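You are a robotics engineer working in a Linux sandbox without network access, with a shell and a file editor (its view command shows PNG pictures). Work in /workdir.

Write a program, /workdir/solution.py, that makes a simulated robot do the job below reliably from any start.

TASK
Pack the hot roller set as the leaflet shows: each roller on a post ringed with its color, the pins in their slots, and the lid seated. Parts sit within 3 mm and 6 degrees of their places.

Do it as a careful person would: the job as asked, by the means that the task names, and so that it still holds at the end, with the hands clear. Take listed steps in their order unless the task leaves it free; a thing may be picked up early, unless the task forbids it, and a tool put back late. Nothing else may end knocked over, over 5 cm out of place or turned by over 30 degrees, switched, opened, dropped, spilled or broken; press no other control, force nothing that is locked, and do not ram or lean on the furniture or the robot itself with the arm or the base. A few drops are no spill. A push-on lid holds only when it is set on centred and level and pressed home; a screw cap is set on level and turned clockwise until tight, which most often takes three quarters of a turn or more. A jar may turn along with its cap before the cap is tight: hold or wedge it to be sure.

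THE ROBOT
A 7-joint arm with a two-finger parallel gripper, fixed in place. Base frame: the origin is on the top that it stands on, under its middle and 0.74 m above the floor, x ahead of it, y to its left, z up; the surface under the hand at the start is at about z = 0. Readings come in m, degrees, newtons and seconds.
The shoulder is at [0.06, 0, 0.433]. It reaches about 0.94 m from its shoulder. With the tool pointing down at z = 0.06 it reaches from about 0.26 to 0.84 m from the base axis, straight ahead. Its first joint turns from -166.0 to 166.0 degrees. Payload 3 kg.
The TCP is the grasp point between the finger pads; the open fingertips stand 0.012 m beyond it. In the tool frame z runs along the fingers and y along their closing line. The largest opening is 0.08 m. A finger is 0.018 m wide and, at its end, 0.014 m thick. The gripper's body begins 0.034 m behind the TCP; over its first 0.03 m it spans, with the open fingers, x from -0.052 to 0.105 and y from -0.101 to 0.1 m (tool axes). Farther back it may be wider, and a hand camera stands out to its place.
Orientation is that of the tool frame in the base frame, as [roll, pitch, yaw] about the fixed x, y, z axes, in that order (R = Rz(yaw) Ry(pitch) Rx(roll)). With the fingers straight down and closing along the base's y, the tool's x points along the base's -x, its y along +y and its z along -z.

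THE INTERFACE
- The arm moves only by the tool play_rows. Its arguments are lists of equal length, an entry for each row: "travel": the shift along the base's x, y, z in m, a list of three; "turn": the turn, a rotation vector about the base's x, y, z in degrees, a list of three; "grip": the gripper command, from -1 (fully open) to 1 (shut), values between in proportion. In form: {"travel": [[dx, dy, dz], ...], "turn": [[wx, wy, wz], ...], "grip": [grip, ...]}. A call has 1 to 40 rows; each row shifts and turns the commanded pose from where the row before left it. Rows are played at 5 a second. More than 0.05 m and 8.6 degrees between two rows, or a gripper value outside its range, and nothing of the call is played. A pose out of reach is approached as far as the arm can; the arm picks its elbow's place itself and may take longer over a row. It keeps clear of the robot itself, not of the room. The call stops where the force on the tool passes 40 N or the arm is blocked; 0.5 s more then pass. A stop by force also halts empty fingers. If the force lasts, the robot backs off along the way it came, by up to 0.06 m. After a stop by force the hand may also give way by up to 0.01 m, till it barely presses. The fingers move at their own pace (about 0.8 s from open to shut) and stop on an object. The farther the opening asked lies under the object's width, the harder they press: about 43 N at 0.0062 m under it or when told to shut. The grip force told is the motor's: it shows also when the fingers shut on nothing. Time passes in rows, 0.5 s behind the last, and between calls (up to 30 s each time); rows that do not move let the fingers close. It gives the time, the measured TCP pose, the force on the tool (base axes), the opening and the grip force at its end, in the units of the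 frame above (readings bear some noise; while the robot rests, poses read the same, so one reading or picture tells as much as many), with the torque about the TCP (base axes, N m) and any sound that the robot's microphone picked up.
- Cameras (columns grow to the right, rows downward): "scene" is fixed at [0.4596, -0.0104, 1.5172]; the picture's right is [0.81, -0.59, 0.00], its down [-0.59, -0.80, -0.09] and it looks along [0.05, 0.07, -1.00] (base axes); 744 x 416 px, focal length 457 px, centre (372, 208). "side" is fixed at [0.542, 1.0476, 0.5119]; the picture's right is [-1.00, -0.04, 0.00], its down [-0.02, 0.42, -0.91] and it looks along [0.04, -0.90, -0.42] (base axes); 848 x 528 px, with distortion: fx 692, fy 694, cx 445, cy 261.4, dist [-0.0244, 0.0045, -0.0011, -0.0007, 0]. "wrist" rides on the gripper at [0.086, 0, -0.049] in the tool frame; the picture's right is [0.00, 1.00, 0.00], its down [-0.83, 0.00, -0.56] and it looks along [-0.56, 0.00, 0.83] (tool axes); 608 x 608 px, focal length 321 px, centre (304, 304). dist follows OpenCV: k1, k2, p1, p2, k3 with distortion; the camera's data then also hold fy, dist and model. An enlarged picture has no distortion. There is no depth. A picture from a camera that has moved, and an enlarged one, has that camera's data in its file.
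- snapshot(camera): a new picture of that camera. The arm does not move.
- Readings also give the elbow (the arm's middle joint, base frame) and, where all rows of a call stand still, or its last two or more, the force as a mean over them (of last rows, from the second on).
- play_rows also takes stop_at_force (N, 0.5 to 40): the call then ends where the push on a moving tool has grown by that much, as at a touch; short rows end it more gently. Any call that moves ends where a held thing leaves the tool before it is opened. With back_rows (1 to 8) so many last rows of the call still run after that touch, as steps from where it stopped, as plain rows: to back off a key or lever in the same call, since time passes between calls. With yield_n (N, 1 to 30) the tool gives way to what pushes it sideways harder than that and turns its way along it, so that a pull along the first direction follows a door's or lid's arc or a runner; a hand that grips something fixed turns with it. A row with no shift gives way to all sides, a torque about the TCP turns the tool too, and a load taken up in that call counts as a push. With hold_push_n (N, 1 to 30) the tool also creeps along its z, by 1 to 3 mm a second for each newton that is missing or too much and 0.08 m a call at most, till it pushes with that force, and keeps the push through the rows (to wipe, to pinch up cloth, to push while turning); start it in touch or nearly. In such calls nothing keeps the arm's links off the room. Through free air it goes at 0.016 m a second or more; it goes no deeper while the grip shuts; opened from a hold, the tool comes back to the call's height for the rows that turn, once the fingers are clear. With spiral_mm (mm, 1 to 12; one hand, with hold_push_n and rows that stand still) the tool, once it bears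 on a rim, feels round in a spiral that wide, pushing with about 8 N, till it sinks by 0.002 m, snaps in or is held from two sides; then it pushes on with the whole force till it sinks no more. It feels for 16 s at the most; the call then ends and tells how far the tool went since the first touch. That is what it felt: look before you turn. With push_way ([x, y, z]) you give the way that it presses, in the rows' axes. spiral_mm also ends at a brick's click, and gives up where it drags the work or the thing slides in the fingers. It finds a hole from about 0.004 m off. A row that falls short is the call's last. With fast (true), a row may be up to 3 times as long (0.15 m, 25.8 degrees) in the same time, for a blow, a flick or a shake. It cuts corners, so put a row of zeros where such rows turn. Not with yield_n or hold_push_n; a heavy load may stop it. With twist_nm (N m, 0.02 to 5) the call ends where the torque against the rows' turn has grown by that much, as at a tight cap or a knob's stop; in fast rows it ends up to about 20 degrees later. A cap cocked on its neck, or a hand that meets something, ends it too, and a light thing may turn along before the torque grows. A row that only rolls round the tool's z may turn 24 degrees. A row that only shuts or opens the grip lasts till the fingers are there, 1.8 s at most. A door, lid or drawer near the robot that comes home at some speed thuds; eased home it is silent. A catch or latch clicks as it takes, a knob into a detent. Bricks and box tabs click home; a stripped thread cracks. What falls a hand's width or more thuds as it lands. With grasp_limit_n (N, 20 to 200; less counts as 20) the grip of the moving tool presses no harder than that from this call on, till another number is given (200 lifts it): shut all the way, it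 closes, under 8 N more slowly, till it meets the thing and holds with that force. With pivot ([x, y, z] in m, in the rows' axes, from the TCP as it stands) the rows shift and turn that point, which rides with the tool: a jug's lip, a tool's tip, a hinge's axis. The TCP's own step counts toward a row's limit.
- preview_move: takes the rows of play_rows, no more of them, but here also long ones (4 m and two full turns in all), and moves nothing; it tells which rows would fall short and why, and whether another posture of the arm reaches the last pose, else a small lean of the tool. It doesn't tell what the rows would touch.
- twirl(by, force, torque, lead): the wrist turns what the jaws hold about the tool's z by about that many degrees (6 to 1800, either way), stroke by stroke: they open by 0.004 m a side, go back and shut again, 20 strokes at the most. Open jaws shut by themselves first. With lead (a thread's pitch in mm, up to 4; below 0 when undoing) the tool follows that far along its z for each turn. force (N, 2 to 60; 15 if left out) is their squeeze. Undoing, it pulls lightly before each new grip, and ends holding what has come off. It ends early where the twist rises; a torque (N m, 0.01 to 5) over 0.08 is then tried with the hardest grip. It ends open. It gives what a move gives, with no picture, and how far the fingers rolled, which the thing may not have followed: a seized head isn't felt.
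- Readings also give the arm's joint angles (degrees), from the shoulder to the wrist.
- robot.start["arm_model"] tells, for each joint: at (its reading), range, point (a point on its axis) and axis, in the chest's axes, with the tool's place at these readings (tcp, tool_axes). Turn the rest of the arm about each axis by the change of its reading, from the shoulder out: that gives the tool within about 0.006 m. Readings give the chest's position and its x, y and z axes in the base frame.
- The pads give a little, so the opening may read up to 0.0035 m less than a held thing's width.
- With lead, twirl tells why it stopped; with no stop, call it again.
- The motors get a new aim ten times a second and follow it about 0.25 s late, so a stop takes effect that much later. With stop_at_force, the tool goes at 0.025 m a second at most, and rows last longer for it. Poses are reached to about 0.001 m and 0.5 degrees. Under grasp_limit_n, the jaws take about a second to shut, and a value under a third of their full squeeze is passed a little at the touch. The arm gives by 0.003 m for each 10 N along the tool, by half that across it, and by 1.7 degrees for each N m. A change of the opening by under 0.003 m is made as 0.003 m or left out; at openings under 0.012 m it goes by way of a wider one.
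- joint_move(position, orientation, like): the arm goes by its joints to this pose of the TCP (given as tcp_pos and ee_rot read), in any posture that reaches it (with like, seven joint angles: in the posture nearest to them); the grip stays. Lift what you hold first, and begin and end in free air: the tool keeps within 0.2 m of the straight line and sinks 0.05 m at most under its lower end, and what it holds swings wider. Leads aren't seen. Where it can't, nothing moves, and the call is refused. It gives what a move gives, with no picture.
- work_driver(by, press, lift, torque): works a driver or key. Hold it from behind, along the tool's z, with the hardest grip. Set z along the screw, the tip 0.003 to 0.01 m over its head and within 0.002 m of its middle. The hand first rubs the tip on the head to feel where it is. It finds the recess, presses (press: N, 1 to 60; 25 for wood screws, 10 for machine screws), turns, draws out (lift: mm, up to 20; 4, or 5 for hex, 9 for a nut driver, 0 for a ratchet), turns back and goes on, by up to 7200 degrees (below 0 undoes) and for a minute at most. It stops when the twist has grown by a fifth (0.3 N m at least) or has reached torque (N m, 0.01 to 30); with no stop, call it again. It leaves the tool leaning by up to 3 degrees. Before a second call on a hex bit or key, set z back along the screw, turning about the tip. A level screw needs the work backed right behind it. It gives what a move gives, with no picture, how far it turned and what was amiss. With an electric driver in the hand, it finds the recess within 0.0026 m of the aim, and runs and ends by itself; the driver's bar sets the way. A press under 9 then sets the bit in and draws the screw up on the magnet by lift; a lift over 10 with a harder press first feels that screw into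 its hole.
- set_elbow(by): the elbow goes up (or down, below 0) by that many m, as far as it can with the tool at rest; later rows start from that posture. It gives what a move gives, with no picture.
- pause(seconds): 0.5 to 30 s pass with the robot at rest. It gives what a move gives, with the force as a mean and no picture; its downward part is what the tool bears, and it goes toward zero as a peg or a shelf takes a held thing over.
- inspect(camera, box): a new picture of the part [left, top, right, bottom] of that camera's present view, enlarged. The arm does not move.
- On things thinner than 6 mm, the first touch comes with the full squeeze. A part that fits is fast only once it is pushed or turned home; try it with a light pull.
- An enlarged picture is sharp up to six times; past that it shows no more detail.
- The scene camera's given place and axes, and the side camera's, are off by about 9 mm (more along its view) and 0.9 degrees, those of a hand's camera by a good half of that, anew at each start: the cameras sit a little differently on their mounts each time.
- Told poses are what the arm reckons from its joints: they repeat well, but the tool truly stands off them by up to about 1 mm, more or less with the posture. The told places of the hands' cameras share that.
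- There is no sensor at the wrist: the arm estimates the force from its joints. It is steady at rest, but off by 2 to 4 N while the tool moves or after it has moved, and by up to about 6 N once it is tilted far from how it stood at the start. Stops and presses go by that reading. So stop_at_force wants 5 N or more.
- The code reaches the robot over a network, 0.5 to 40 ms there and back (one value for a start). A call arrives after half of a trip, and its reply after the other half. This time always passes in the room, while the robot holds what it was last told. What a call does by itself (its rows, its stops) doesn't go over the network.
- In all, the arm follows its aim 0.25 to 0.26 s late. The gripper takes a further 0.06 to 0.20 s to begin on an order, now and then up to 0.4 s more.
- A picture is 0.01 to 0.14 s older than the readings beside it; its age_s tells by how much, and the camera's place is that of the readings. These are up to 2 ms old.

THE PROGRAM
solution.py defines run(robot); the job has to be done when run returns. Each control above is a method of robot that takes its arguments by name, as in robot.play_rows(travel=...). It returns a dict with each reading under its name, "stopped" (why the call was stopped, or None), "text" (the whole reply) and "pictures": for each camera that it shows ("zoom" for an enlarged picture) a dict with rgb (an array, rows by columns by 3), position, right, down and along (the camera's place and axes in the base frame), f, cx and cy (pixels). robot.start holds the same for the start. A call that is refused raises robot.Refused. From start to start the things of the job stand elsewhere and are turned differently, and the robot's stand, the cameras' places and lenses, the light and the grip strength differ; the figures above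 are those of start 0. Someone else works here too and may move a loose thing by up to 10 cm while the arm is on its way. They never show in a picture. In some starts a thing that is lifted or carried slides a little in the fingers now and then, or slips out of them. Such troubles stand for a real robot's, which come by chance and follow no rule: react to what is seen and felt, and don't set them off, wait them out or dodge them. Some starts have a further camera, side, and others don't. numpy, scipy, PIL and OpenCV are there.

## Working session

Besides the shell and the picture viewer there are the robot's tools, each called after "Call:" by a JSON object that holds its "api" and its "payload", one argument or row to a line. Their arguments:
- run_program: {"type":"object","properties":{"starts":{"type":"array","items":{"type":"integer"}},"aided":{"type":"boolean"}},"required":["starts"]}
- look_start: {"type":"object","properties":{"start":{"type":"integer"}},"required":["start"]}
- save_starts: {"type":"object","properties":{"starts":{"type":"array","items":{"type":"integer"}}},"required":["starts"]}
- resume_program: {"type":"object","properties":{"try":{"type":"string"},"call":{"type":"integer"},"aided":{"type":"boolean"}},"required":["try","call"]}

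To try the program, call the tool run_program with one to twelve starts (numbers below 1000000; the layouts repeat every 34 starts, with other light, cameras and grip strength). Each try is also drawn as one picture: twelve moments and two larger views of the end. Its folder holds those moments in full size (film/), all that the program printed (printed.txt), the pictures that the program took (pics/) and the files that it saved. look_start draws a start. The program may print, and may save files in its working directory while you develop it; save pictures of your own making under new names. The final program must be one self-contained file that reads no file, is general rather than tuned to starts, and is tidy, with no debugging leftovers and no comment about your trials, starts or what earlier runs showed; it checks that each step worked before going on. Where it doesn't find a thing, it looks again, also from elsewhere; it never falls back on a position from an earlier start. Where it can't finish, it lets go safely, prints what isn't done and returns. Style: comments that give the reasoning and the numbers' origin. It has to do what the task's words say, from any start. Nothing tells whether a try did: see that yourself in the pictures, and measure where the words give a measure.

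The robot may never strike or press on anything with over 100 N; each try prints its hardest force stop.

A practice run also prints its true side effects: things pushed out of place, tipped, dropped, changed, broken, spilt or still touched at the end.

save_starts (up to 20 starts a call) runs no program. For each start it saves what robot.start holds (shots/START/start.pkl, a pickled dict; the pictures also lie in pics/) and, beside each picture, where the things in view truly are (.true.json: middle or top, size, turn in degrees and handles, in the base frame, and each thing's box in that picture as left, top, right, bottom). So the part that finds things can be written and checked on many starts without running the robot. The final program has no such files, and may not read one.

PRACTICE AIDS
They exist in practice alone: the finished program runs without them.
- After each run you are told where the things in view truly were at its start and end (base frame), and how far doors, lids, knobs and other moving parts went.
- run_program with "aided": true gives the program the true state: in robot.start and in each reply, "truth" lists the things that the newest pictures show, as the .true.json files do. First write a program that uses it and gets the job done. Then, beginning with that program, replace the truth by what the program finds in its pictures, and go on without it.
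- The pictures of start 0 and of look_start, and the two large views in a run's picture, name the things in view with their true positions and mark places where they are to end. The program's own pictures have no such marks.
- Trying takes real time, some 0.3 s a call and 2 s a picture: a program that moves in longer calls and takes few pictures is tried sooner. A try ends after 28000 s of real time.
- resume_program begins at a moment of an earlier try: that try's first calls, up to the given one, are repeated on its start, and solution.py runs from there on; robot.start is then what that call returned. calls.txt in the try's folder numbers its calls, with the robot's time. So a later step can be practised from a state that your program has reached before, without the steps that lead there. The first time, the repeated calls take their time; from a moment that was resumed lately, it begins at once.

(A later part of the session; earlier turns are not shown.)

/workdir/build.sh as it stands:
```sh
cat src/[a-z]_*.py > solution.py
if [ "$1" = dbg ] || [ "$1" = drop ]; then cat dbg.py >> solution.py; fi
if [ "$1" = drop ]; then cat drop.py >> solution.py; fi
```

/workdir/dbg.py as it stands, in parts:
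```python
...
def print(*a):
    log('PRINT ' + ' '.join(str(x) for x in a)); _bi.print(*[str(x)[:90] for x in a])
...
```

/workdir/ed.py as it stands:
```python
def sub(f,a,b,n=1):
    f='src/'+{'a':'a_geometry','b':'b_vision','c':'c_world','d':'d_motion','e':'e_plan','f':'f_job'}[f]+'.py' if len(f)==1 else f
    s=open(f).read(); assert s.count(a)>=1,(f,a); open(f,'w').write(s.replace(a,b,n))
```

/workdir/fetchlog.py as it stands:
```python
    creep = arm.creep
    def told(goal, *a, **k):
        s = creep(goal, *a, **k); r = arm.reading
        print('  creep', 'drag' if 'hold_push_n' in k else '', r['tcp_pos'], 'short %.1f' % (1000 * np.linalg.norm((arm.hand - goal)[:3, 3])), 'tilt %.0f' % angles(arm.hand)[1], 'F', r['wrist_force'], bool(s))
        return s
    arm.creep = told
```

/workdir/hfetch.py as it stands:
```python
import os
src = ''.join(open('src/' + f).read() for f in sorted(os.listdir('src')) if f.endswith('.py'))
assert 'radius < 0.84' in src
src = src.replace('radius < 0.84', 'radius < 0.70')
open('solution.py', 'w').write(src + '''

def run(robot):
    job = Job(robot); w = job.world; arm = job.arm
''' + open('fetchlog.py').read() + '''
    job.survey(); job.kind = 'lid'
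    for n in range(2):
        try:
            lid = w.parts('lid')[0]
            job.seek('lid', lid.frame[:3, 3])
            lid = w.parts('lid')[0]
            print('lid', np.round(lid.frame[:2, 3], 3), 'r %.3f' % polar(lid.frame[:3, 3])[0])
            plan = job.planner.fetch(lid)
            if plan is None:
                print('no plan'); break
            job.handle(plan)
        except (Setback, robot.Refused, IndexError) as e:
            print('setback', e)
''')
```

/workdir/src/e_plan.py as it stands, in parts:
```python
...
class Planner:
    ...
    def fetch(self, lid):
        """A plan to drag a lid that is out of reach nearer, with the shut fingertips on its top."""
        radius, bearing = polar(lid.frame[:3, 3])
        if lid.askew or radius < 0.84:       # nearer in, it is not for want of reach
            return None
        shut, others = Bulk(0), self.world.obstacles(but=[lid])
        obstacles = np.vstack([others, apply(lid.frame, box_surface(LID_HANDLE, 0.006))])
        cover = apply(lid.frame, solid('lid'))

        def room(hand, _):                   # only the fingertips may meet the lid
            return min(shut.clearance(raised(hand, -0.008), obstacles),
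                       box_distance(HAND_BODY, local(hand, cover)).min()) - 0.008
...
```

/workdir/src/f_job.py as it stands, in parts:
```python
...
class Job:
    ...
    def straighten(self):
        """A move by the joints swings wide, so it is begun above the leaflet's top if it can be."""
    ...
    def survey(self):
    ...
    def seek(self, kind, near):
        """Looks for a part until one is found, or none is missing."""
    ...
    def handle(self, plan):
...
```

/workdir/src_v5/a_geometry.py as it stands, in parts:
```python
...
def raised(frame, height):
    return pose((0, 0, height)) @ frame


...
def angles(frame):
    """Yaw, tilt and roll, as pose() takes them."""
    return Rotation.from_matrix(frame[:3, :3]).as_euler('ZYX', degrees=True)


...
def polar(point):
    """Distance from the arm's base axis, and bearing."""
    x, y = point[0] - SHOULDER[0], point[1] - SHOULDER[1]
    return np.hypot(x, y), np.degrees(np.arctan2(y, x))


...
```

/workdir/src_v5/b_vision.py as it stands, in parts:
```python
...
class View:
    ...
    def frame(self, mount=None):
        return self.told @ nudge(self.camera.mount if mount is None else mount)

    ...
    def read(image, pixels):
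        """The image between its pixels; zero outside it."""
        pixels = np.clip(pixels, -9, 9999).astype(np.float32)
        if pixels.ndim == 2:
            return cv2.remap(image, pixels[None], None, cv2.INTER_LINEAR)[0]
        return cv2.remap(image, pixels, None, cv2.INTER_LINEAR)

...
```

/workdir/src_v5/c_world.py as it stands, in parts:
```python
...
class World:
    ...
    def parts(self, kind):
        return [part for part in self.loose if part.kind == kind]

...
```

View /workdir/runs/081_start259/film.png

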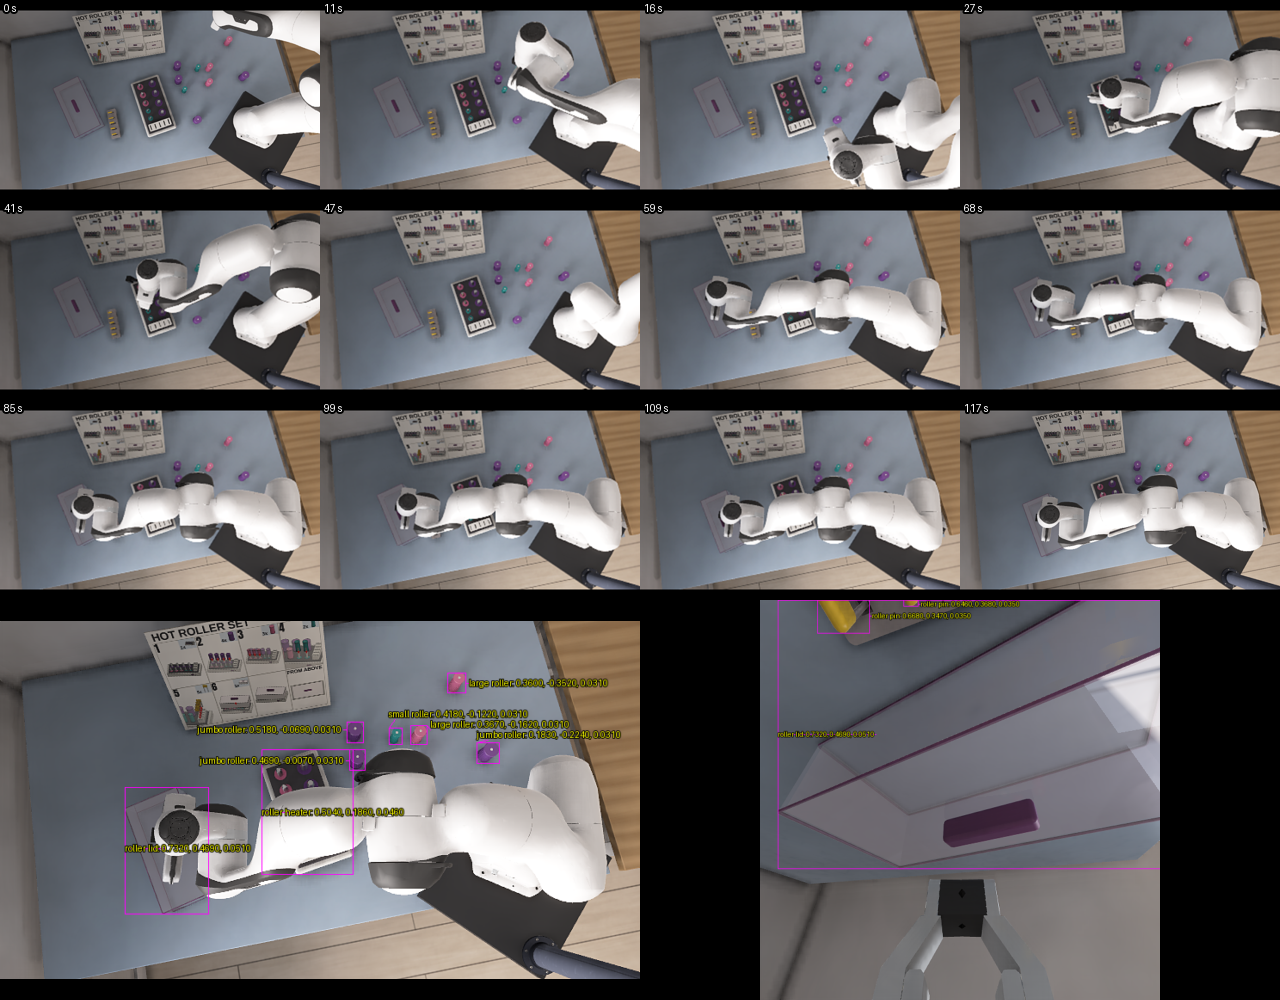

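```bash
cd /workdir && cat >> fetchlog.py <<'EOF'
    class Spy:
        def __getattr__(self, name):
            return getattr(robot, name)
        def play_rows(self, **k):
            r = robot.play_rows(**k)
            if r['stopped']:
                print('    STOP t=%.1f' % r['time_s'], sorted(set(k) - {'travel', 'turn', 'grip'}), str(r['stopped'])[:260])
            return r
    arm.robot = Spy()
EOF
python3 hfetch.py
```

```text
(no output)
```

Call:
{"api": "run_program", "payload": {
  "starts": [259]
}}

```text
start 259: the program ran to its end; ended at 118 s after 69 calls; force stops 0; side effects: none; picture: runs/082_start259/film.png
truly, at the start (base frame, m): roller heater middle [0.504, 0.186, 0.046], turned 143.0 degrees; jumbo roller middle [0.518, -0.069, 0.031], turned -79.0 degrees; jumbo roller middle [0.266, 0.121, 0.031], turned -117.0 degrees; jumbo roller middle [0.183, -0.224, 0.031], turned 142.0 degrees; jumbo roller middle [0.469, -0.007, 0.031], turned -170.0 degrees; large roller middle [0.323, -0.087, 0.031], turned 142.0 degrees; large roller middle [0.367, -0.162, 0.031], turned -123.0 degrees; large roller middle [0.36, -0.352, 0.031], turned -20.0 degrees; small roller middle [0.411, 0.022, 0.031], turned -20.0 degrees; small roller middle [0.418, -0.122, 0.031], turned -27.0 degrees; roller pin middle [0.583, 0.427, 0.035], turned -133.0 degrees; roller pin middle [0.604, 0.406, 0.035], turned -133.0 degrees; roller pin middle [0.626, 0.386, 0.035], turned -133.0 degrees; roller pin middle [0.646, 0.368, 0.035], turned -133.0 degrees; roller pin middle [0.668, 0.347, 0.035], turned -133.0 degrees; roller lid middle [0.825, 0.42, 0.051], turned -28.0 degrees
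truly, at the end (base frame, m): roller heater middle [0.504, 0.186, 0.046], turned 143.0 degrees; jumbo roller middle [0.518, -0.069, 0.031], turned -79.0 degrees; jumbo roller middle [0.266, 0.121, 0.031], turned -117.0 degrees; jumbo roller middle [0.183, -0.224, 0.031], turned 142.0 degrees; jumbo roller middle [0.469, -0.007, 0.031], turned -170.0 degrees; large roller middle [0.323, -0.087, 0.031], turned 142.0 degrees; large roller middle [0.367, -0.162, 0.031], turned -123.0 degrees; large roller middle [0.36, -0.352, 0.031], turned -20.0 degrees; small roller middle [0.411, 0.022, 0.031], turned -20.0 degrees; small roller middle [0.418, -0.122, 0.031], turned -27.0 degrees; roller pin middle [0.583, 0.427, 0.035], turned -133.0 degrees; roller pin middle [0.604, 0.406, 0.035], turned -133.0 degrees; roller pin middle [0.626, 0.386, 0.035], turned -133.0 degrees; roller pin middle [0.646, 0.368, 0.035], turned -133.0 degrees; roller pin middle [0.668, 0.347, 0.035], turned -133.0 degrees; roller lid middle [0.773, 0.453, 0.051], turned -32.0 degrees
lid [0.824 0.42 ] r 0.872
    STOP t=69.4 ['stop_at_force'] stopped in row 6: the force on the tool changed by as much as was asked; the commanded pose now lies on the row's line, as far along as the tool got
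  creep  [0.8075, 0.3833, 0.0957] short 8.9 tilt -20 F [-0.8, 1.9, 1.8] True
  creep drag [0.752, 0.4127, 0.0957] short 3.6 tilt -20 F [1.9, -1.0, 4.7] False
lid [0.79  0.439] r 0.852
    STOP t=101.2 ['stop_at_force'] stopped in row 6: the force on the tool changed by as much as was asked; the commanded pose now lies on the row's line, as far along as the tool got
  creep  [0.772, 0.4033, 0.0961] short 9.3 tilt -20 F [-0.7, 0.5, 2.6] True
  creep drag [0.7159, 0.4334, 0.0958] short 4.2 tilt -20 F [-1.8, 2.2, 3.0] False
```

```bash
cd /workdir && grep -n "^HOVER\|^TOUCH\|^CRUISE" src/*.py; cat > solution.py <<'EOF'
def run(robot):
    print(robot.start['text'][:900])
EOF
```

```text
src/d_motion.py:4:HOVER = 0.06             # above a grip: the camera sees the part there, clear of the fingertips
src/d_motion.py:5:CRUISE = 0.12            # nothing loose is higher than 0.111, so hand and load travel above this
src/d_motion.py:8:TOUCH = 10               # N: well over the force reading's drift of 2 to 4 N
```

Call:
{"api": "resume_program", "payload": {
  "try": "081_start259",
  "call": 52
}}

```text
start 259: the program ran to its end; ended at 68 s after 0 calls; force stops 1, the hardest at 40 N; side effects: hr lid is still touched; picture: runs/083_start259/film.png
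truly, at the start (base frame, m): roller heater middle [0.504, 0.186, 0.046], turned 143.0 degrees; jumbo roller middle [0.518, -0.069, 0.031], turned -79.0 degrees; jumbo roller middle [0.266, 0.121, 0.031], turned -117.0 degrees; jumbo roller middle [0.183, -0.224, 0.031], turned 142.0 degrees; jumbo roller middle [0.469, -0.007, 0.031], turned -170.0 degrees; large roller middle [0.323, -0.087, 0.031], turned 142.0 degrees; large roller middle [0.367, -0.162, 0.031], turned -123.0 degrees; large roller middle [0.36, -0.352, 0.031], turned -20.0 degrees; small roller middle [0.411, 0.022, 0.031], turned -20.0 degrees; small roller middle [0.418, -0.122, 0.031], turned -27.0 degrees; roller pin middle [0.583, 0.427, 0.035], turned -133.0 degrees; roller pin middle [0.604, 0.406, 0.035], turned -133.0 degrees; roller pin middle [0.626, 0.386, 0.035], turned -133.0 degrees; roller pin middle [0.646, 0.368, 0.035], turned -133.0 degrees; roller pin middle [0.668, 0.347, 0.035], turned -133.0 degrees; roller lid middle [0.825, 0.42, 0.051], turned -28.0 degrees
truly, at the end (base frame, m): roller heater middle [0.504, 0.186, 0.046], turned 143.0 degrees; jumbo roller middle [0.518, -0.069, 0.031], turned -79.0 degrees; jumbo roller middle [0.266, 0.121, 0.031], turned -117.0 degrees; jumbo roller middle [0.183, -0.224, 0.031], turned 142.0 degrees; jumbo roller middle [0.469, -0.007, 0.031], turned -170.0 degrees; large roller middle [0.323, -0.087, 0.031], turned 142.0 degrees; large roller middle [0.367, -0.162, 0.031], turned -123.0 degrees; large roller middle [0.36, -0.352, 0.031], turned -20.0 degrees; small roller middle [0.411, 0.022, 0.031], turned -20.0 degrees; small roller middle [0.418, -0.122, 0.031], turned -27.0 degrees; roller pin middle [0.583, 0.427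, 0.035], turned -133.0 degrees; roller pin middle [0.604, 0.406, 0.035], turned -133.0 degrees; roller pin middle [0.626, 0.386, 0.035], turned -133.0 degrees; roller pin middle [0.646, 0.368, 0.035], turned -133.0 degrees; roller pin middle [0.668, 0.347, 0.035], turned -133.0 degrees; roller lid middle [0.825, 0.42, 0.051], turned -28.0 degrees
time_s: 68.1
tcp_pos: [0.8071, 0.3837, 0.0964]
ee_rot: [-179.9, 19.9, -151.2]
wrist_force: [-1.1, 2.3, 0.7]
torque: [-0.19, -0.33, -0.08]
finger_gap: 0.0
grip_force: 0.1
joint angles: [27.3, 78.2, -0.4, 47.3, 1.2, 34.6, -2.3]
elbow: [0.35, 0.1491, 0.4169]
joints allow a turn about the tool's z of: [130.0, -220.0]
chest position: [0.0, -0.0002, 0.433]
chest axes: [[1.0, 0.0, 0.0], [0.0, 1.0, 0.0], [0.0, 0.0, 1.0]]
stops so far: 1, the hardest at 40 N
stopped in row 40: the force on the tool passed its limit at 40 N (the readings are from after the stop); the commanded pose is now the measured one
```

```bash
cd /workdir && PYTHONPATH=/workdir python3 - <<'EOF'
from ed import sub
sub('f', """        touched = arm.creep(raised(plan.pick, -0.008), row=0.0015)
""", """        # Hard meets hard here, so the touch is to come at 3 mm a second, in the middle of a call.
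        touched = (arm.creep(raised(plan.pick, 0.008), row=0.0015)
                   or arm.creep(raised(plan.pick, -0.008), row=0.0006))
""")
EOF
cat > fetchlog.py <<'EOF'
    creep = arm.creep
    def told(goal, *a, **k):
        s = creep(goal, *a, **k); r = arm.reading
        if k.get('row') != 0.0015 or s:
            print('  ', 'drag' if 'hold_push_n' in k else 'press', 'short %.1f' % (1000 * np.linalg.norm((arm.hand - goal)[:3, 3])), 'tilt %.0f' % angles(arm.hand)[1], r['wrist_force'], (s or '')[:17])
        return s
    arm.creep = told
EOF
cat > hfetch.py <<'EOF'
import os
src = ''.join(open('src/' + f).read() for f in sorted(os.listdir('src')) if f.endswith('.py'))
assert 'radius < 0.84' in src
src = src.replace('radius < 0.84', 'radius < 0.70')
open('solution.py', 'w').write(src + '''

def run(robot):
    job = Job(robot); w = job.world; arm = job.arm
''' + open('fetchlog.py').read() + '''
    job.survey(); job.kind = 'lid'; done = 0
    for n in range(6):
        plan = None
        try:
            if arm.twisted:
                job.straighten()
            job.seek('lid', w.parts('lid')[0].frame[:3, 3])
            lid = w.parts('lid')[0]
            print('lid r %.3f' % polar(lid.frame[:3, 3])[0])
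            plan = job.planner.fetch(lid)
            if plan is None:
                print('no plan'); break
            job.handle(plan); done += 1
            if done == 3: break
        except (Setback, robot.Refused, IndexError) as e:
            print('setback', e, np.round(arm.reading['joint angles']))
            if plan: job.planner.mishaps += [plan.pick, plan.place]
''')
EOF
python3 hfetch.py
```

```text
(no output)
```

Call:
{"api": "run_program", "payload": {
  "starts": [238,255,259,263,237,248,253,265,243]
}}

```text
start 238: the program ran to its end; ended at 167 s after 92 calls; force stops 0; side effects: none; picture: runs/084_start238/film.png
truly, at the start (base frame, m): roller heater middle [0.527, 0.205, 0.046], turned 138.0 degrees; jumbo roller middle [0.533, -0.122, 0.031], turned -173.0 degrees; jumbo roller middle [0.678, -0.003, 0.031], turned 80.0 degrees; jumbo roller middle [0.577, -0.043, 0.031], turned -25.0 degrees; jumbo roller middle [0.393, -0.036, 0.031], turned -174.0 degrees; large roller middle [0.501, -0.294, 0.031], turned -152.0 degrees; large roller middle [0.195, -0.226, 0.031], turned 10.0 degrees; large roller middle [0.23, -0.022, 0.031], turned -23.0 degrees; small roller middle [0.271, 0.096, 0.031], turned 64.0 degrees; small roller middle [0.37, -0.336, 0.031], turned 129.0 degrees; roller pin middle [0.67, 0.357, 0.035], turned -160.0 degrees; roller pin middle [0.68, 0.329, 0.035], turned -160.0 degrees; roller pin middle [0.689, 0.304, 0.035], turned -160.0 degrees; roller pin middle [0.7, 0.276, 0.035], turned -160.0 degrees; roller lid middle [0.817, 0.433, 0.051], turned 134.0 degrees; roller set leaflet middle [0.796, -0.101, 0.133], turned -136.0 degrees
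truly, at the end (base frame, m): roller heater middle [0.527, 0.205, 0.046], turned 138.0 degrees; jumbo roller middle [0.533, -0.122, 0.031], turned -173.0 degrees; jumbo roller middle [0.678, -0.003, 0.031], turned 80.0 degrees; jumbo roller middle [0.577, -0.043, 0.031], turned -25.0 degrees; jumbo roller middle [0.393, -0.036, 0.031], turned -174.0 degrees; large roller middle [0.501, -0.294, 0.031], turned -152.0 degrees; large roller middle [0.195, -0.226, 0.031], turned 10.0 degrees; large roller middle [0.23, -0.022, 0.031], turned -23.0 degrees; small roller middle [0.271, 0.096, 0.031], turned 64.0 degrees; small roller middle [0.37, -0.336, 0.031], turned 129.0 degrees; roller pin middle [0.66, 0.386, 0.035], turned -160.0 degrees; roller pin middle [0.67, 0.357, 0.035], turned -160.0 degrees; roller pin middle [0.68, 0.329, 0.035], turned -160.0 degrees; roller pin middle [0.689, 0.304, 0.035], turned -160.0 degrees; roller pin middle [0.7, 0.276, 0.035], turned -160.0 degrees; roller lid middle [0.755, 0.469, 0.051], turned 129.0 degrees
lid r 0.874
   press short 9.3 tilt -20 [-1.1, 1.0, 1.7] stopped in row 20
   drag short 3.1 tilt -20 [-0.1, -0.4, 4.6] 
lid r 0.857
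   press short 9.1 tilt -20 [-0.8, 2.2, 2.8] stopped in row 16
   drag short 1.7 tilt -20 [-1.9, 0.6, 3.9] stopped in row 19
lid r 0.850
   press short 9.2 tilt -20 [0.3, 0.7, 2.1] stopped in row 19
   drag short 3.8 tilt -20 [0.8, -0.5, 4.5]

start 255: the program ran to its end; ended at 162 s after 81 calls; force stops 1, the hardest at 40 N; side effects: none; picture: runs/084_start255/film.png
truly, at the start (base frame, m): roller heater middle [0.387, 0.209, 0.046], turned 146.0 degrees; jumbo roller middle [0.599, 0.027, 0.031], turned 59.0 degrees; jumbo roller middle [0.316, -0.223, 0.031], turned 163.0 degrees; jumbo roller middle [0.257, -0.286, 0.031], turned 167.0 degrees; jumbo roller middle [0.44, -0.221, 0.031], turned 64.0 degrees; large roller middle [0.348, -0.043, 0.031], turned -133.0 degrees; large roller middle [0.349, -0.144, 0.031], turned 52.0 degrees; large roller middle [0.465, -0.081, 0.031], turned -23.0 degrees; small roller middle [0.219, -0.122, 0.031], turned -114.0 degrees; small roller middle [0.539, -0.03, 0.031], turned -111.0 degrees; roller pin middle [0.564, 0.313, 0.035], turned -147.0 degrees; roller pin middle [0.581, 0.288, 0.035], turned -147.0 degrees; roller pin middle [0.597, 0.263, 0.035], turned -147.0 degrees; roller pin middle [0.612, 0.241, 0.035], turned -147.0 degrees; roller pin middle [0.628, 0.216, 0.035], turned -147.0 degrees; roller lid middle [0.853, 0.342, 0.051], turned -84.0 degrees
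truly, at the end (base frame, m): roller heater middle [0.387, 0.209, 0.046], turned 146.0 degrees; jumbo roller middle [0.599, 0.027, 0.031], turned 59.0 degrees; jumbo roller middle [0.316, -0.223, 0.031], turned 163.0 degrees; jumbo roller middle [0.257, -0.286, 0.031], turned 167.0 degrees; jumbo roller middle [0.44, -0.221, 0.031], turned 64.0 degrees; large roller middle [0.348, -0.043, 0.031], turned -133.0 degrees; large roller middle [0.349, -0.144, 0.031], turned 52.0 degrees; large roller middle [0.465, -0.081, 0.031], turned -23.0 degrees; small roller middle [0.219, -0.122, 0.031], turned -114.0 degrees; small roller middle [0.539, -0.03, 0.031], turned -111.0 degrees; roller pin middle [0.564, 0.313, 0.035], turned -147.0 degrees; roller pin middle [0.581, 0.288, 0.035], turned -147.0 degrees; roller pin middle [0.597, 0.263, 0.035], turned -147.0 degrees; roller pin middle [0.612, 0.241, 0.035], turned -147.0 degrees; roller pin middle [0.628, 0.216, 0.035], turned -147.0 degrees; roller lid middle [0.774, 0.281, 0.051], turned -94.0 degrees
lid r 0.864
   press short 9.1 tilt -20 [-0.2, -0.6, 0.5] stopped in row 19
   drag short 2.6 tilt -20 [-1.1, 0.2, 6.3] 
lid r 0.843
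   press short 9.1 tilt -20 [1.3, 0.8, 2.5] stopped in row 16
   drag short 2.9 tilt -20 [1.6, 0.2, 5.6] 
lid r 0.817
   press short 9.0 tilt -20 [0.7, 0.5, 1.4] stopped in row 17
   drag short 2.2 tilt -20 [0.8, 0.9, 5.1]

start 259: the program ran to its end; ended at 156 s after 82 calls; force stops 0; side effects: none; picture: runs/084_start259/film.png
truly, at the start (base frame, m): roller heater middle [0.504, 0.186, 0.046], turned 143.0 degrees; jumbo roller middle [0.518, -0.069, 0.031], turned -79.0 degrees; jumbo roller middle [0.266, 0.121, 0.031], turned -117.0 degrees; jumbo roller middle [0.183, -0.224, 0.031], turned 142.0 degrees; jumbo roller middle [0.469, -0.007, 0.031], turned -170.0 degrees; large roller middle [0.323, -0.087, 0.031], turned 142.0 degrees; large roller middle [0.367, -0.162, 0.031], turned -123.0 degrees; large roller middle [0.36, -0.352, 0.031], turned -20.0 degrees; small roller middle [0.411, 0.022, 0.031], turned -20.0 degrees; small roller middle [0.418, -0.122, 0.031], turned -27.0 degrees; roller pin middle [0.583, 0.427, 0.035], turned -133.0 degrees; roller pin middle [0.604, 0.406, 0.035], turned -133.0 degrees; roller pin middle [0.626, 0.386, 0.035], turned -133.0 degrees; roller pin middle [0.646, 0.368, 0.035], turned -133.0 degrees; roller pin middle [0.668, 0.347, 0.035], turned -133.0 degrees; roller lid middle [0.825, 0.42, 0.051], turned -28.0 degrees
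truly, at the end (base frame, m): roller heater middle [0.504, 0.186, 0.046], turned 143.0 degrees; jumbo roller middle [0.518, -0.069, 0.031], turned -79.0 degrees; jumbo roller middle [0.266, 0.121, 0.031], turned -117.0 degrees; jumbo roller middle [0.183, -0.224, 0.031], turned 142.0 degrees; jumbo roller middle [0.469, -0.007, 0.031], turned -170.0 degrees; large roller middle [0.323, -0.087, 0.031], turned 142.0 degrees; large roller middle [0.367, -0.162, 0.031], turned -123.0 degrees; large roller middle [0.36, -0.352, 0.031], turned -20.0 degrees; small roller middle [0.411, 0.022, 0.031], turned -20.0 degrees; small roller middle [0.418, -0.122, 0.031], turned -27.0 degrees; roller pin middle [0.583, 0.427, 0.035], turned -133.0 degrees; roller pin middle [0.604, 0.406, 0.035], turned -133.0 degrees; roller pin middle [0.626, 0.386, 0.035], turned -133.0 degrees; roller pin middle [0.646, 0.368, 0.035], turned -133.0 degrees; roller pin middle [0.668, 0.347, 0.035], turned -133.0 degrees; roller lid middle [0.741, 0.471, 0.051], turned -33.0 degrees
lid r 0.872
   press short 9.0 tilt -20 [-0.4, 2.0, 1.7] stopped in row 18
   drag short 3.0 tilt -20 [0.1, 0.7, 5.2] 
lid r 0.864
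   press short 9.1 tilt -20 [-1.5, 1.1, 2.7] stopped in row 19
   drag short 2.6 tilt -20 [1.2, 0.1, 3.6] 
lid r 0.833
   press short 9.0 tilt -20 [-0.5, 1.8, 2.8] stopped in row 18
   drag short 2.3 tilt -20 [0.2, 3.3, 1.2] stopped in row 22

start 263: the program ran to its end; ended at 218 s after 94 calls; force stops 0; side effects: none; picture: runs/084_start263/film.png
truly, at the start (base frame, m): roller heater middle [0.569, 0.012, 0.046], turned -135.0 degrees; jumbo roller middle [0.358, 0.021, 0.031], turned -112.0 degrees; jumbo roller middle [0.368, 0.209, 0.031], turned 16.0 degrees; jumbo roller middle [0.294, -0.036, 0.031], turned 31.0 degrees; jumbo roller middle [0.206, -0.168, 0.031], turned -28.0 degrees; large roller middle [0.409, -0.213, 0.031], turned -5.0 degrees; large roller middle [0.35, -0.165, 0.031], turned -37.0 degrees; large roller middle [0.409, 0.08, 0.031], turned 41.0 degrees; small roller middle [0.538, 0.267, 0.031], turned -160.0 degrees; small roller middle [0.287, -0.112, 0.031], turned -59.0 degrees; roller pin middle [0.688, 0.239, 0.035], turned -121.0 degrees; roller pin middle [0.714, 0.223, 0.035], turned -121.0 degrees; roller pin middle [0.74, 0.208, 0.035], turned -121.0 degrees; roller pin middle [0.763, 0.194, 0.035], turned -121.0 degrees; roller pin middle [0.788, 0.179, 0.035], turned -121.0 degrees; roller lid middle [0.781, 0.473, 0.051], turned 139.0 degrees
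truly, at the end (base frame, m): roller heater middle [0.569, 0.012, 0.046], turned -135.0 degrees; jumbo roller middle [0.358, 0.021, 0.031], turned -112.0 degrees; jumbo roller middle [0.368, 0.209, 0.031], turned 16.0 degrees; jumbo roller middle [0.294, -0.036, 0.031], turned 31.0 degrees; jumbo roller middle [0.206, -0.168, 0.031], turned -28.0 degrees; large roller middle [0.409, -0.213, 0.031], turned -5.0 degrees; large roller middle [0.35, -0.165, 0.031], turned -37.0 degrees; large roller middle [0.409, 0.08, 0.031], turned 41.0 degrees; small roller middle [0.538, 0.267, 0.031], turned -160.0 degrees; small roller middle [0.287, -0.112, 0.031], turned -59.0 degrees; roller pin middle [0.688, 0.239, 0.035], turned -121.0 degrees; roller pin middle [0.714, 0.223, 0.035], turned -121.0 degrees; roller pin middle [0.74, 0.208, 0.035], turned -121.0 degrees; roller pin middle [0.763, 0.194, 0.035], turned -121.0 degrees; roller pin middle [0.788, 0.179, 0.035], turned -121.0 degrees; roller lid middle [0.666, 0.419, 0.051], turned 151.0 degrees
lid r 0.862
   press short 7.4 tilt -20 [-0.1, 1.3, 3.5] stopped in row 25
   drag short 3.3 tilt -20 [-0.3, 1.8, 2.8] stopped in row 22
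lid r 0.847
   press short 7.1 tilt -20 [-0.5, 0.6, -0.1] stopped in row 26
   drag short 2.4 tilt -20 [1.8, 1.1, 4.4] 
lid r 0.791
   press short 7.5 tilt -20 [-0.8, 0.5, 2.5] stopped in row 25
   drag short 1.7 tilt -20 [1.8, 1.9, 5.0]

start 237: the program ran to its end; ended at 162 s after 80 calls; force stops 0; side effects: none; picture: runs/084_start237/film.png
truly, at the start (base frame, m): roller heater middle [0.514, 0.26, 0.046], turned -33.0 degrees; jumbo roller middle [0.31, 0.201, 0.031], turned -56.0 degrees; jumbo roller middle [0.382, -0.081, 0.031], turned 71.0 degrees; jumbo roller middle [0.461, 0.024, 0.031], turned -155.0 degrees; jumbo roller middle [0.284, 0.003, 0.031], turned -58.0 degrees; large roller middle [0.612, 0.024, 0.031], turned 121.0 degrees; large roller middle [0.503, -0.156, 0.031], turned 143.0 degrees; large roller middle [0.263, 0.143, 0.031], turned -52.0 degrees; small roller middle [0.719, 0.152, 0.031], turned -7.0 degrees; small roller middle [0.477, -0.084, 0.031], turned 93.0 degrees; roller pin middle [0.673, 0.377, 0.035], turned -143.0 degrees; roller pin middle [0.691, 0.353, 0.035], turned -143.0 degrees; roller pin middle [0.709, 0.329, 0.035], turned -143.0 degrees; roller pin middle [0.724, 0.307, 0.035], turned -143.0 degrees; roller pin middle [0.742, 0.283, 0.035], turned -143.0 degrees; roller lid middle [0.766, 0.514, 0.051], turned -29.0 degrees
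truly, at the end (base frame, m): roller heater middle [0.514, 0.26, 0.046], turned -33.0 degrees; jumbo roller middle [0.31, 0.201, 0.031], turned -56.0 degrees; jumbo roller middle [0.382, -0.081, 0.031], turned 71.0 degrees; jumbo roller middle [0.461, 0.024, 0.031], turned -155.0 degrees; jumbo roller middle [0.284, 0.003, 0.031], turned -58.0 degrees; large roller middle [0.612, 0.024, 0.031], turned 121.0 degrees; large roller middle [0.503, -0.156, 0.031], turned 143.0 degrees; large roller middle [0.263, 0.143, 0.031], turned -52.0 degrees; small roller middle [0.719, 0.152, 0.031], turned -7.0 degrees; small roller middle [0.477, -0.084, 0.031], turned 93.0 degrees; roller pin middle [0.673, 0.377, 0.035], turned -143.0 degrees; roller pin middle [0.691, 0.353, 0.035], turned -143.0 degrees; roller pin middle [0.709, 0.329, 0.035], turned -143.0 degrees; roller pin middle [0.724, 0.307, 0.035], turned -143.0 degrees; roller pin middle [0.742, 0.283, 0.035], turned -143.0 degrees; roller lid middle [0.628, 0.529, 0.051], turned -30.0 degrees
lid r 0.871
   press short 7.9 tilt -20 [2.2, 1.0, 1.3] stopped in row 19
   drag short 3.1 tilt -20 [2.0, -0.1, 4.6] 
lid r 0.840
   press short 8.0 tilt -20 [1.7, -1.7, 0.9] stopped in row 23
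   drag short 0.2 tilt -20 [5.1, -0.7, 4.3] 
lid r 0.795
   press short 8.2 tilt -20 [0.4, 0.6, 1.9] stopped in row 24
   drag short 1.8 tilt -20 [2.2, -3.5, 4.8]

start 248: the program ran to its end; ended at 100 s after 63 calls; force stops 0; side effects: none; picture: runs/084_start248/film.png
truly, at the start (base frame, m): roller heater middle [0.217, 0.521, 0.046], turned 179.0 degrees; jumbo roller middle [0.198, 0.195, 0.031], turned 4.0 degrees; jumbo roller middle [0.313, 0.148, 0.031], turned 95.0 degrees; jumbo roller middle [0.301, 0.278, 0.031], turned -108.0 degrees; jumbo roller middle [0.225, -0.031, 0.031], turned 67.0 degrees; large roller middle [0.056, 0.356, 0.031], turned 13.0 degrees; large roller middle [0.292, 0.207, 0.031], turned 62.0 degrees; large roller middle [0.355, 0.07, 0.031], turned 101.0 degrees; small roller middle [0.385, 0.351, 0.031], turned 87.0 degrees; small roller middle [0.427, -0.025, 0.031], turned -154.0 degrees; roller pin middle [0.11, 0.668, 0.035], turned -82.0 degrees; roller pin middle [0.14, 0.672, 0.035], turned -82.0 degrees; roller pin middle [0.169, 0.676, 0.035], turned -82.0 degrees; roller pin middle [0.196, 0.68, 0.035], turned -82.0 degrees; roller pin middle [0.226, 0.684, 0.035], turned -82.0 degrees; roller lid middle [0.221, 0.836, 0.051], turned -3.0 degrees
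truly, at the end (base frame, m): roller heater middle [0.217, 0.521, 0.046], turned 179.0 degrees; jumbo roller middle [0.198, 0.195, 0.031], turned 4.0 degrees; jumbo roller middle [0.313, 0.148, 0.031], turned 95.0 degrees; jumbo roller middle [0.301, 0.278, 0.031], turned -108.0 degrees; jumbo roller middle [0.225, -0.031, 0.031], turned 67.0 degrees; large roller middle [0.056, 0.356, 0.031], turned 13.0 degrees; large roller middle [0.292, 0.207, 0.031], turned 62.0 degrees; large roller middle [0.355, 0.07, 0.031], turned 101.0 degrees; small roller middle [0.385, 0.351, 0.031], turned 87.0 degrees; small roller middle [0.427, -0.025, 0.031], turned -154.0 degrees; roller pin middle [0.11, 0.668, 0.035], turned -82.0 degrees; roller pin middle [0.14, 0.672, 0.035], turned -82.0 degrees; roller pin middle [0.169, 0.676, 0.035], turned -82.0 degrees; roller pin middle [0.196, 0.68, 0.035], turned -82.0 degrees; roller pin middle [0.226, 0.684, 0.035], turned -82.0 degrees; roller lid middle [0.211, 0.811, 0.051], turned -7.0 degrees
lid r 0.853
   press short 9.0 tilt -30 [-1.9, -0.3, 2.3] stopped in row 17
   drag short 2.7 tilt -30 [0.6, 0.9, 4.6] 
lid r 0.825
no plan

start 253: the program ran to its end; ended at 158 s after 85 calls; force stops 1, the hardest at 40 N; side effects: none; picture: runs/084_start253/film.png
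truly, at the start (base frame, m): roller heater middle [0.344, 0.378, 0.046], turned -85.0 degrees; jumbo roller middle [0.322, -0.138, 0.031], turned 23.0 degrees; jumbo roller middle [0.095, 0.252, 0.031], turned -66.0 degrees; jumbo roller middle [0.486, 0.049, 0.031], turned 56.0 degrees; jumbo roller middle [0.252, -0.004, 0.031], turned 102.0 degrees; large roller middle [0.408, 0.006, 0.031], turned 139.0 degrees; large roller middle [0.398, 0.136, 0.031], turned -133.0 degrees; large roller middle [0.203, 0.187, 0.031], turned -114.0 degrees; small roller middle [0.248, 0.099, 0.031], turned 165.0 degrees; small roller middle [0.327, 0.031, 0.031], turned -115.0 degrees; roller pin middle [0.276, 0.633, 0.035], turned -77.0 degrees; roller pin middle [0.305, 0.64, 0.035], turned -77.0 degrees; roller pin middle [0.334, 0.646, 0.035], turned -77.0 degrees; roller pin middle [0.361, 0.652, 0.035], turned -77.0 degrees; roller pin middle [0.39, 0.659, 0.035], turned -77.0 degrees; roller lid middle [0.206, 0.836, 0.051], turned 152.0 degrees
truly, at the end (base frame, m): roller heater middle [0.344, 0.378, 0.046], turned -85.0 degrees; jumbo roller middle [0.322, -0.138, 0.031], turned 23.0 degrees; jumbo roller middle [0.095, 0.252, 0.031], turned -66.0 degrees; jumbo roller middle [0.486, 0.049, 0.031], turned 56.0 degrees; jumbo roller middle [0.252, -0.004, 0.031], turned 102.0 degrees; large roller middle [0.408, 0.006, 0.031], turned 139.0 degrees; large roller middle [0.398, 0.136, 0.031], turned -133.0 degrees; large roller middle [0.203, 0.187, 0.031], turned -114.0 degrees; small roller middle [0.248, 0.099, 0.031], turned 165.0 degrees; small roller middle [0.327, 0.031, 0.031], turned -115.0 degrees; roller pin middle [0.276, 0.633, 0.035], turned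 -77.0 degrees; roller pin middle [0.305, 0.64, 0.035], turned -77.0 degrees; roller pin middle [0.334, 0.646, 0.035], turned -77.0 degrees; roller pin middle [0.361, 0.652, 0.035], turned -77.0 degrees; roller pin middle [0.39, 0.659, 0.035], turned -77.0 degrees; roller lid middle [0.194, 0.815, 0.051], turned 129.0 degrees
lid r 0.849
   press short 9.3 tilt -20 [-1.0, -0.7, 2.1] stopped in row 22
   drag short 1.6 tilt -20 [1.3, 1.3, 4.4] 
lid r 0.868
   press short 9.4 tilt -20 [-1.5, 0.1, 1.4] stopped in row 22
   drag short 15.8 tilt -20 [-0.9, -1.0, 1.6] stopped in row 3:
lid r 0.858
   press short 9.5 tilt -20 [0.1, 0.2, 1.6] stopped in row 19
   drag short 2.2 tilt -20 [2.2, -0.4, 4.1]

start 265: the program ran to its end; ended at 165 s after 80 calls; force stops 0; side effects: none; picture: runs/084_start265/film.png
truly, at the start (base frame, m): roller heater middle [0.295, 0.427, 0.046], turned -172.0 degrees; jumbo roller middle [0.21, 0.129, 0.031], turned -139.0 degrees; jumbo roller middle [0.359, 0.254, 0.031], turned 84.0 degrees; jumbo roller middle [0.514, -0.047, 0.031], turned -62.0 degrees; jumbo roller middle [0.357, 0.181, 0.031], turned 90.0 degrees; large roller middle [0.352, -0.033, 0.031], turned -59.0 degrees; large roller middle [0.456, 0.16, 0.031], turned -89.0 degrees; large roller middle [0.418, 0.029, 0.031], turned 23.0 degrees; small roller middle [0.095, 0.31, 0.031], turned -166.0 degrees; small roller middle [0.446, 0.252, 0.031], turned 86.0 degrees; roller pin middle [0.289, 0.581, 0.035], turned -79.0 degrees; roller pin middle [0.319, 0.587, 0.035], turned -79.0 degrees; roller pin middle [0.348, 0.593, 0.035], turned -79.0 degrees; roller pin middle [0.374, 0.598, 0.035], turned -79.0 degrees; roller pin middle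 [0.404, 0.604, 0.035], turned -79.0 degrees; roller lid middle [0.387, 0.783, 0.051], turned 149.0 degrees
truly, at the end (base frame, m): roller heater middle [0.295, 0.427, 0.046], turned -172.0 degrees; jumbo roller middle [0.21, 0.129, 0.031], turned -139.0 degrees; jumbo roller middle [0.359, 0.254, 0.031], turned 84.0 degrees; jumbo roller middle [0.514, -0.047, 0.031], turned -62.0 degrees; jumbo roller middle [0.357, 0.181, 0.031], turned 90.0 degrees; large roller middle [0.352, -0.033, 0.031], turned -59.0 degrees; large roller middle [0.456, 0.16, 0.031], turned -89.0 degrees; large roller middle [0.418, 0.029, 0.031], turned 23.0 degrees; small roller middle [0.095, 0.31, 0.031], turned -166.0 degrees; small roller middle [0.446, 0.252, 0.031], turned 86.0 degrees; roller pin middle [0.289, 0.581, 0.035], turned -79.0 degrees; roller pin middle [0.319, 0.587, 0.035], turned -79.0 degrees; roller pin middle [0.348, 0.593, 0.035], turned -79.0 degrees; roller pin middle [0.374, 0.598, 0.035], turned -79.0 degrees; roller pin middle [0.404, 0.604, 0.035], turned -79.0 degrees; roller lid middle [0.251, 0.768, 0.051], turned 152.0 degrees
lid r 0.847
   press short 8.3 tilt -20 [1.0, 0.9, 1.5] stopped in row 23
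   drag short 1.3 tilt -20 [1.4, -6.4, 12.4] 
lid r 0.840
   press short 7.8 tilt -40 [1.0, 0.4, 2.3] stopped in row 24
   drag short 3.9 tilt -40 [3.3, -0.5, 4.2] 
lid r 0.821
   press short 8.0 tilt -40 [-0.5, -1.0, 0.2] stopped in row 23
   drag short 3.5 tilt -40 [2.5, 1.3, 4.3]

start 243: the program ran to its end; ended at 160 s after 89 calls; force stops 0; side effects: none; picture: runs/084_start243/film.png
truly, at the start (base frame, m): roller heater middle [0.451, -0.24, 0.046], turned 178.0 degrees; jumbo roller middle [-0.008, -0.31, 0.031], turned -31.0 degrees; jumbo roller middle [0.106, -0.385, 0.031], turned 7.0 degrees; jumbo roller middle [0.27, -0.386, 0.031], turned 153.0 degrees; jumbo roller middle [0.225, -0.288, 0.031], turned 132.0 degrees; large roller middle [0.373, -0.046, 0.031], turned 144.0 degrees; large roller middle [0.289, -0.102, 0.031], turned -144.0 degrees; large roller middle [0.466, -0.071, 0.031], turned 101.0 degrees; small roller middle [0.086, -0.268, 0.031], turned 8.0 degrees; small roller middle [0.167, -0.211, 0.031], turned -176.0 degrees; roller pin middle [0.673, -0.176, 0.035], turned -158.0 degrees; roller pin middle [0.684, -0.204, 0.035], turned -158.0 degrees; roller pin middle [0.695, -0.232, 0.035], turned -158.0 degrees; roller pin middle [0.705, -0.256, 0.035], turned -158.0 degrees; roller pin middle [0.717, -0.284, 0.035], turned -158.0 degrees; roller lid middle [0.889, -0.155, 0.051], turned 75.0 degrees
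truly, at the end (base frame, m): roller heater middle [0.451, -0.24, 0.046], turned 178.0 degrees; jumbo roller middle [-0.008, -0.31, 0.031], turned -31.0 degrees; jumbo roller middle [0.106, -0.385, 0.031], turned 7.0 degrees; jumbo roller middle [0.27, -0.386, 0.031], turned 153.0 degrees; jumbo roller middle [0.225, -0.288, 0.031], turned 132.0 degrees; large roller middle [0.373, -0.046, 0.031], turned 144.0 degrees; large roller middle [0.289, -0.102, 0.031], turned -144.0 degrees; large roller middle [0.466, -0.071, 0.031], turned 101.0 degrees; small roller middle [0.086, -0.268, 0.031], turned 8.0 degrees; small roller middle [0.167, -0.211, 0.031], turned -176.0 degrees; roller pin middle [0.673, -0.176, 0.035], turned -158.0 degrees; roller pin middle [0.684, -0.204, 0.035], turned -158.0 degrees; roller pin middle [0.695, -0.232, 0.035], turned -158.0 degrees; roller pin middle [0.705, -0.256, 0.035], turned -158.0 degrees; roller pin middle [0.717, -0.284, 0.035], turned -158.0 degrees; roller lid middle [0.85, -0.097, 0.051], turned 73.0 degrees
lid r 0.843
   press short 8.6 tilt -20 [-1.9, 0.4, -0.4] stopped in row 17
   drag short 53.8 tilt -20 [-2.6, -0.3, 1.1] stopped in row 10
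lid r 0.841
   press short 8.9 tilt -20 [-1.5, 1.0, -0.6] stopped in row 18
   drag short 11.8 tilt -20 [-0.7, -0.3, -1.2] stopped in row 11
lid r 0.821
   press short 8.8 tilt -40 [-2.3, -0.1, -1.9] stopped in row 23
   drag short 1.5 tilt -40 [0.8, -2.8, 4.9]
```

```bash
cd /workdir && cp -r src src_fetch && rm -r src && cp -r src_v5 src && PYTHONPATH=/workdir python3 - <<'EOF'
from ed import sub
sub('f', """        arm.creep(raised(plan.pick, -0.008), row=0.0015)
""", """        # Hard meets hard here, so the touch is to come at 3 mm a second, in the middle of a call.
        if not arm.creep(raised(plan.pick, 0.008), row=0.0015):
            arm.creep(raised(plan.pick, -0.008), row=0.0006)
""")
EOF
sh build.sh; diff solution.py good_079.py; awk 'length>100' solution.py | wc -l; wc -l solution.py; python3 -c "import solution"; cp solution.py cand_085.py
head -30 t36.py | cut -c1-220; cat t60.py
```

```text
2025,2027c2025
<         # Hard meets hard here, so the touch is to come at 3 mm a second, in the middle of a call.
<         if not arm.creep(raised(plan.pick, 0.008), row=0.0015):
<             arm.creep(raised(plan.pick, -0.008), row=0.0006)
---
>         arm.creep(raised(plan.pick, -0.008), row=0.0015)
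0
2211 solution.py
import numpy as np, solution as S
# true end places as run_program reported them: heater x y yaw | 9 rollers x y | 5 pins x y yaw | lid x y yaw (mm)
D={254:"172 -324 175|115 -351 225 -361 279 -366 169 -356 289 -299 194 -291 242 -295 110 -283 151 -287|60 -314 175 55 -361 175 57 -338 175 64 -265 175 61 -292 175|172 -324 175",
255:"387 209 146|460 121 324 214 370 183 415 153 424 227 501 175 462 201 353 275 387 252|281 254 -34 321 314 -34 294 274 146 308 294 146 267 234 146|388 209 146",
256:"467 121 139|529 24 404 132 488 61 446 96 540 103 576 72 505 134 471 162 441 189|350 158 -41 413 230 139 380 194 139 366 175 -41 398 214 -41|467 120 -41",
257:"252 258 -93|280 201 290 365 287 311 284 256 223 374 221 327 218 280 215 236 213 195|268 144 -93 220 146 -93 246 145 -93 196 148 -93 294 143 -93|251 259 87",
258:"355 -89 -142|376 -114 419 -81 332 -148 462 -46 350 -49 423 8 387 -20 283 -102 315 -77|237 -123 -142 253 -142 -142 268 -161 -142 282 -180 -142 298 -197 -142|356 -89 -142",
259:"504 187 143|485 161 441 194 573 95 529 128 579 174 616 146 541 202 473 254 506 229|444 293 -37 428 273 -37 413 253 -37 400 236 -37 384 215 -37|504 187 -37",
260:"183 362 -31|246 362 104 446 199 390 152 418 108 366 67 390 148 342 186 320 221 299|292 324 -31 281 305 -31 268 285 -31 257 264 -31 305 347 -31|183 363 149",
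261:"287 -229 -87|315 -118 322 -283 320 -228 316 -173 250 -164 247 -118 252 -211 254 -255 255 -296|270 -344 93 293 -342 93 315 -341 93 244 -344 92 342 -340 93|287 -229 -88",
262:"402 -3 -121|458 27 429 -20 486 75 401 -67 406 72 383 31 431 113 339 -42 359 -7|343 -100 59 302 -75 59 325 -89 59 366 -114 59 386 -126 59|403 -4 59",
264:"336 -56 41|232 -105 273 -68 356 5 315 -32 308 -126 273 -158 344 -96 408 -40 377 -67|388 56 41 420 20 41 406 36 41 437 0 41 454 -18 41|335 -56 -138",
265:"295 427 -172|409 412 354 404 300 395 246 387 310 464 356 472 403 478 226 452 267 458|183 410 -172 180 433 -172 187 386 -172 176 459 -172 191 362 -172|296 428 -171"}
kinds=[k for k,_ in S.SEATS]
for n,s in D.items():
    h,r,p,l=[np.array(x.split(),float) for x in s.split('|')]
    pts=np.vstack([r.reshape(-1,2),p.reshape(-1,3)[:,:2],l[:2]])/1000
    best=None
    for dy in np.linspace(-.5,.5,11):      # the heater's turn is told to a whole degree
        H=S.pose((h[0]/1000,h[1]/1000,0),h[2]+dy); seats=np.array([S.apply(H,at)[:2] for _,at in S.SEATS])
        M=np.linalg.norm(pts[:,None]-seats,axis=2)+9*np.not_equal.outer(kinds,kinds); e=M.min(1)*1000
        if best is None or (e[:9]**2).sum()<(best[0][:9]**2).sum(): best=e,len(set(M.argmin(1)))
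    e,cnt=best; yaw=np.abs((np.append(p[2::3],l[2])-h[2]+90)%180-90).max()
    print(n,'seats used',cnt,'worst mm: rollers %.1f pins %.1f lid %.1f'%(e[:9].max(),e[9:14].max(),e[14]),'turn',yaw)
import numpy as np, solution as S
src=open('t36.py').read(); exec(src[src.index('D={'):src.index('kinds=')])
al=[];ac=[]
for n,s in D.items():
    h,r,p,l=[np.array(x.split(),float) for x in s.split('|')]
    R=r.reshape(-1,2)/1000; P=p.reshape(-1,3)[:,:2]/1000
    seats=np.array([at for _,at in S.SEATS])
    # heater pose refined within its rounding by the nine rollers
    best=min(((np.linalg.norm(R[:,None]-S.apply(H,seats[:9])[:,:2],axis=2).min(1)**2).sum(),i,H) for i,H in enumerate(
        S.pose(((h[0]+dx)/1000,(h[1]+dy)/1000,0),h[2]+da) for dx in (-.5,-.25,0,.25,.5) for dy in (-.5,-.25,0,.25,.5) for da in np.linspace(-.5,.5,11)))[2]
    q=S.local(best,np.c_[P,np.zeros(5)])[:,:2]; q=q[q[:,1].argsort()]-seats[9:14,:2]
    al+=list(q[:,0]*1000); ac+=list(q[:,1]*1000)
    print(n,'along',(q[:,0]*1000).round(1),'across',(q[:,1]*1000).round(1),'worst %.1f'%(np.linalg.norm(q,axis=1).max()*1000))
print('along mean %.2f sd %.2f; |across| mean %.2f sd %.2f'%(np.mean(al),np.std(al),np.mean(np.abs(ac)),np.std(np.abs(ac))))
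```

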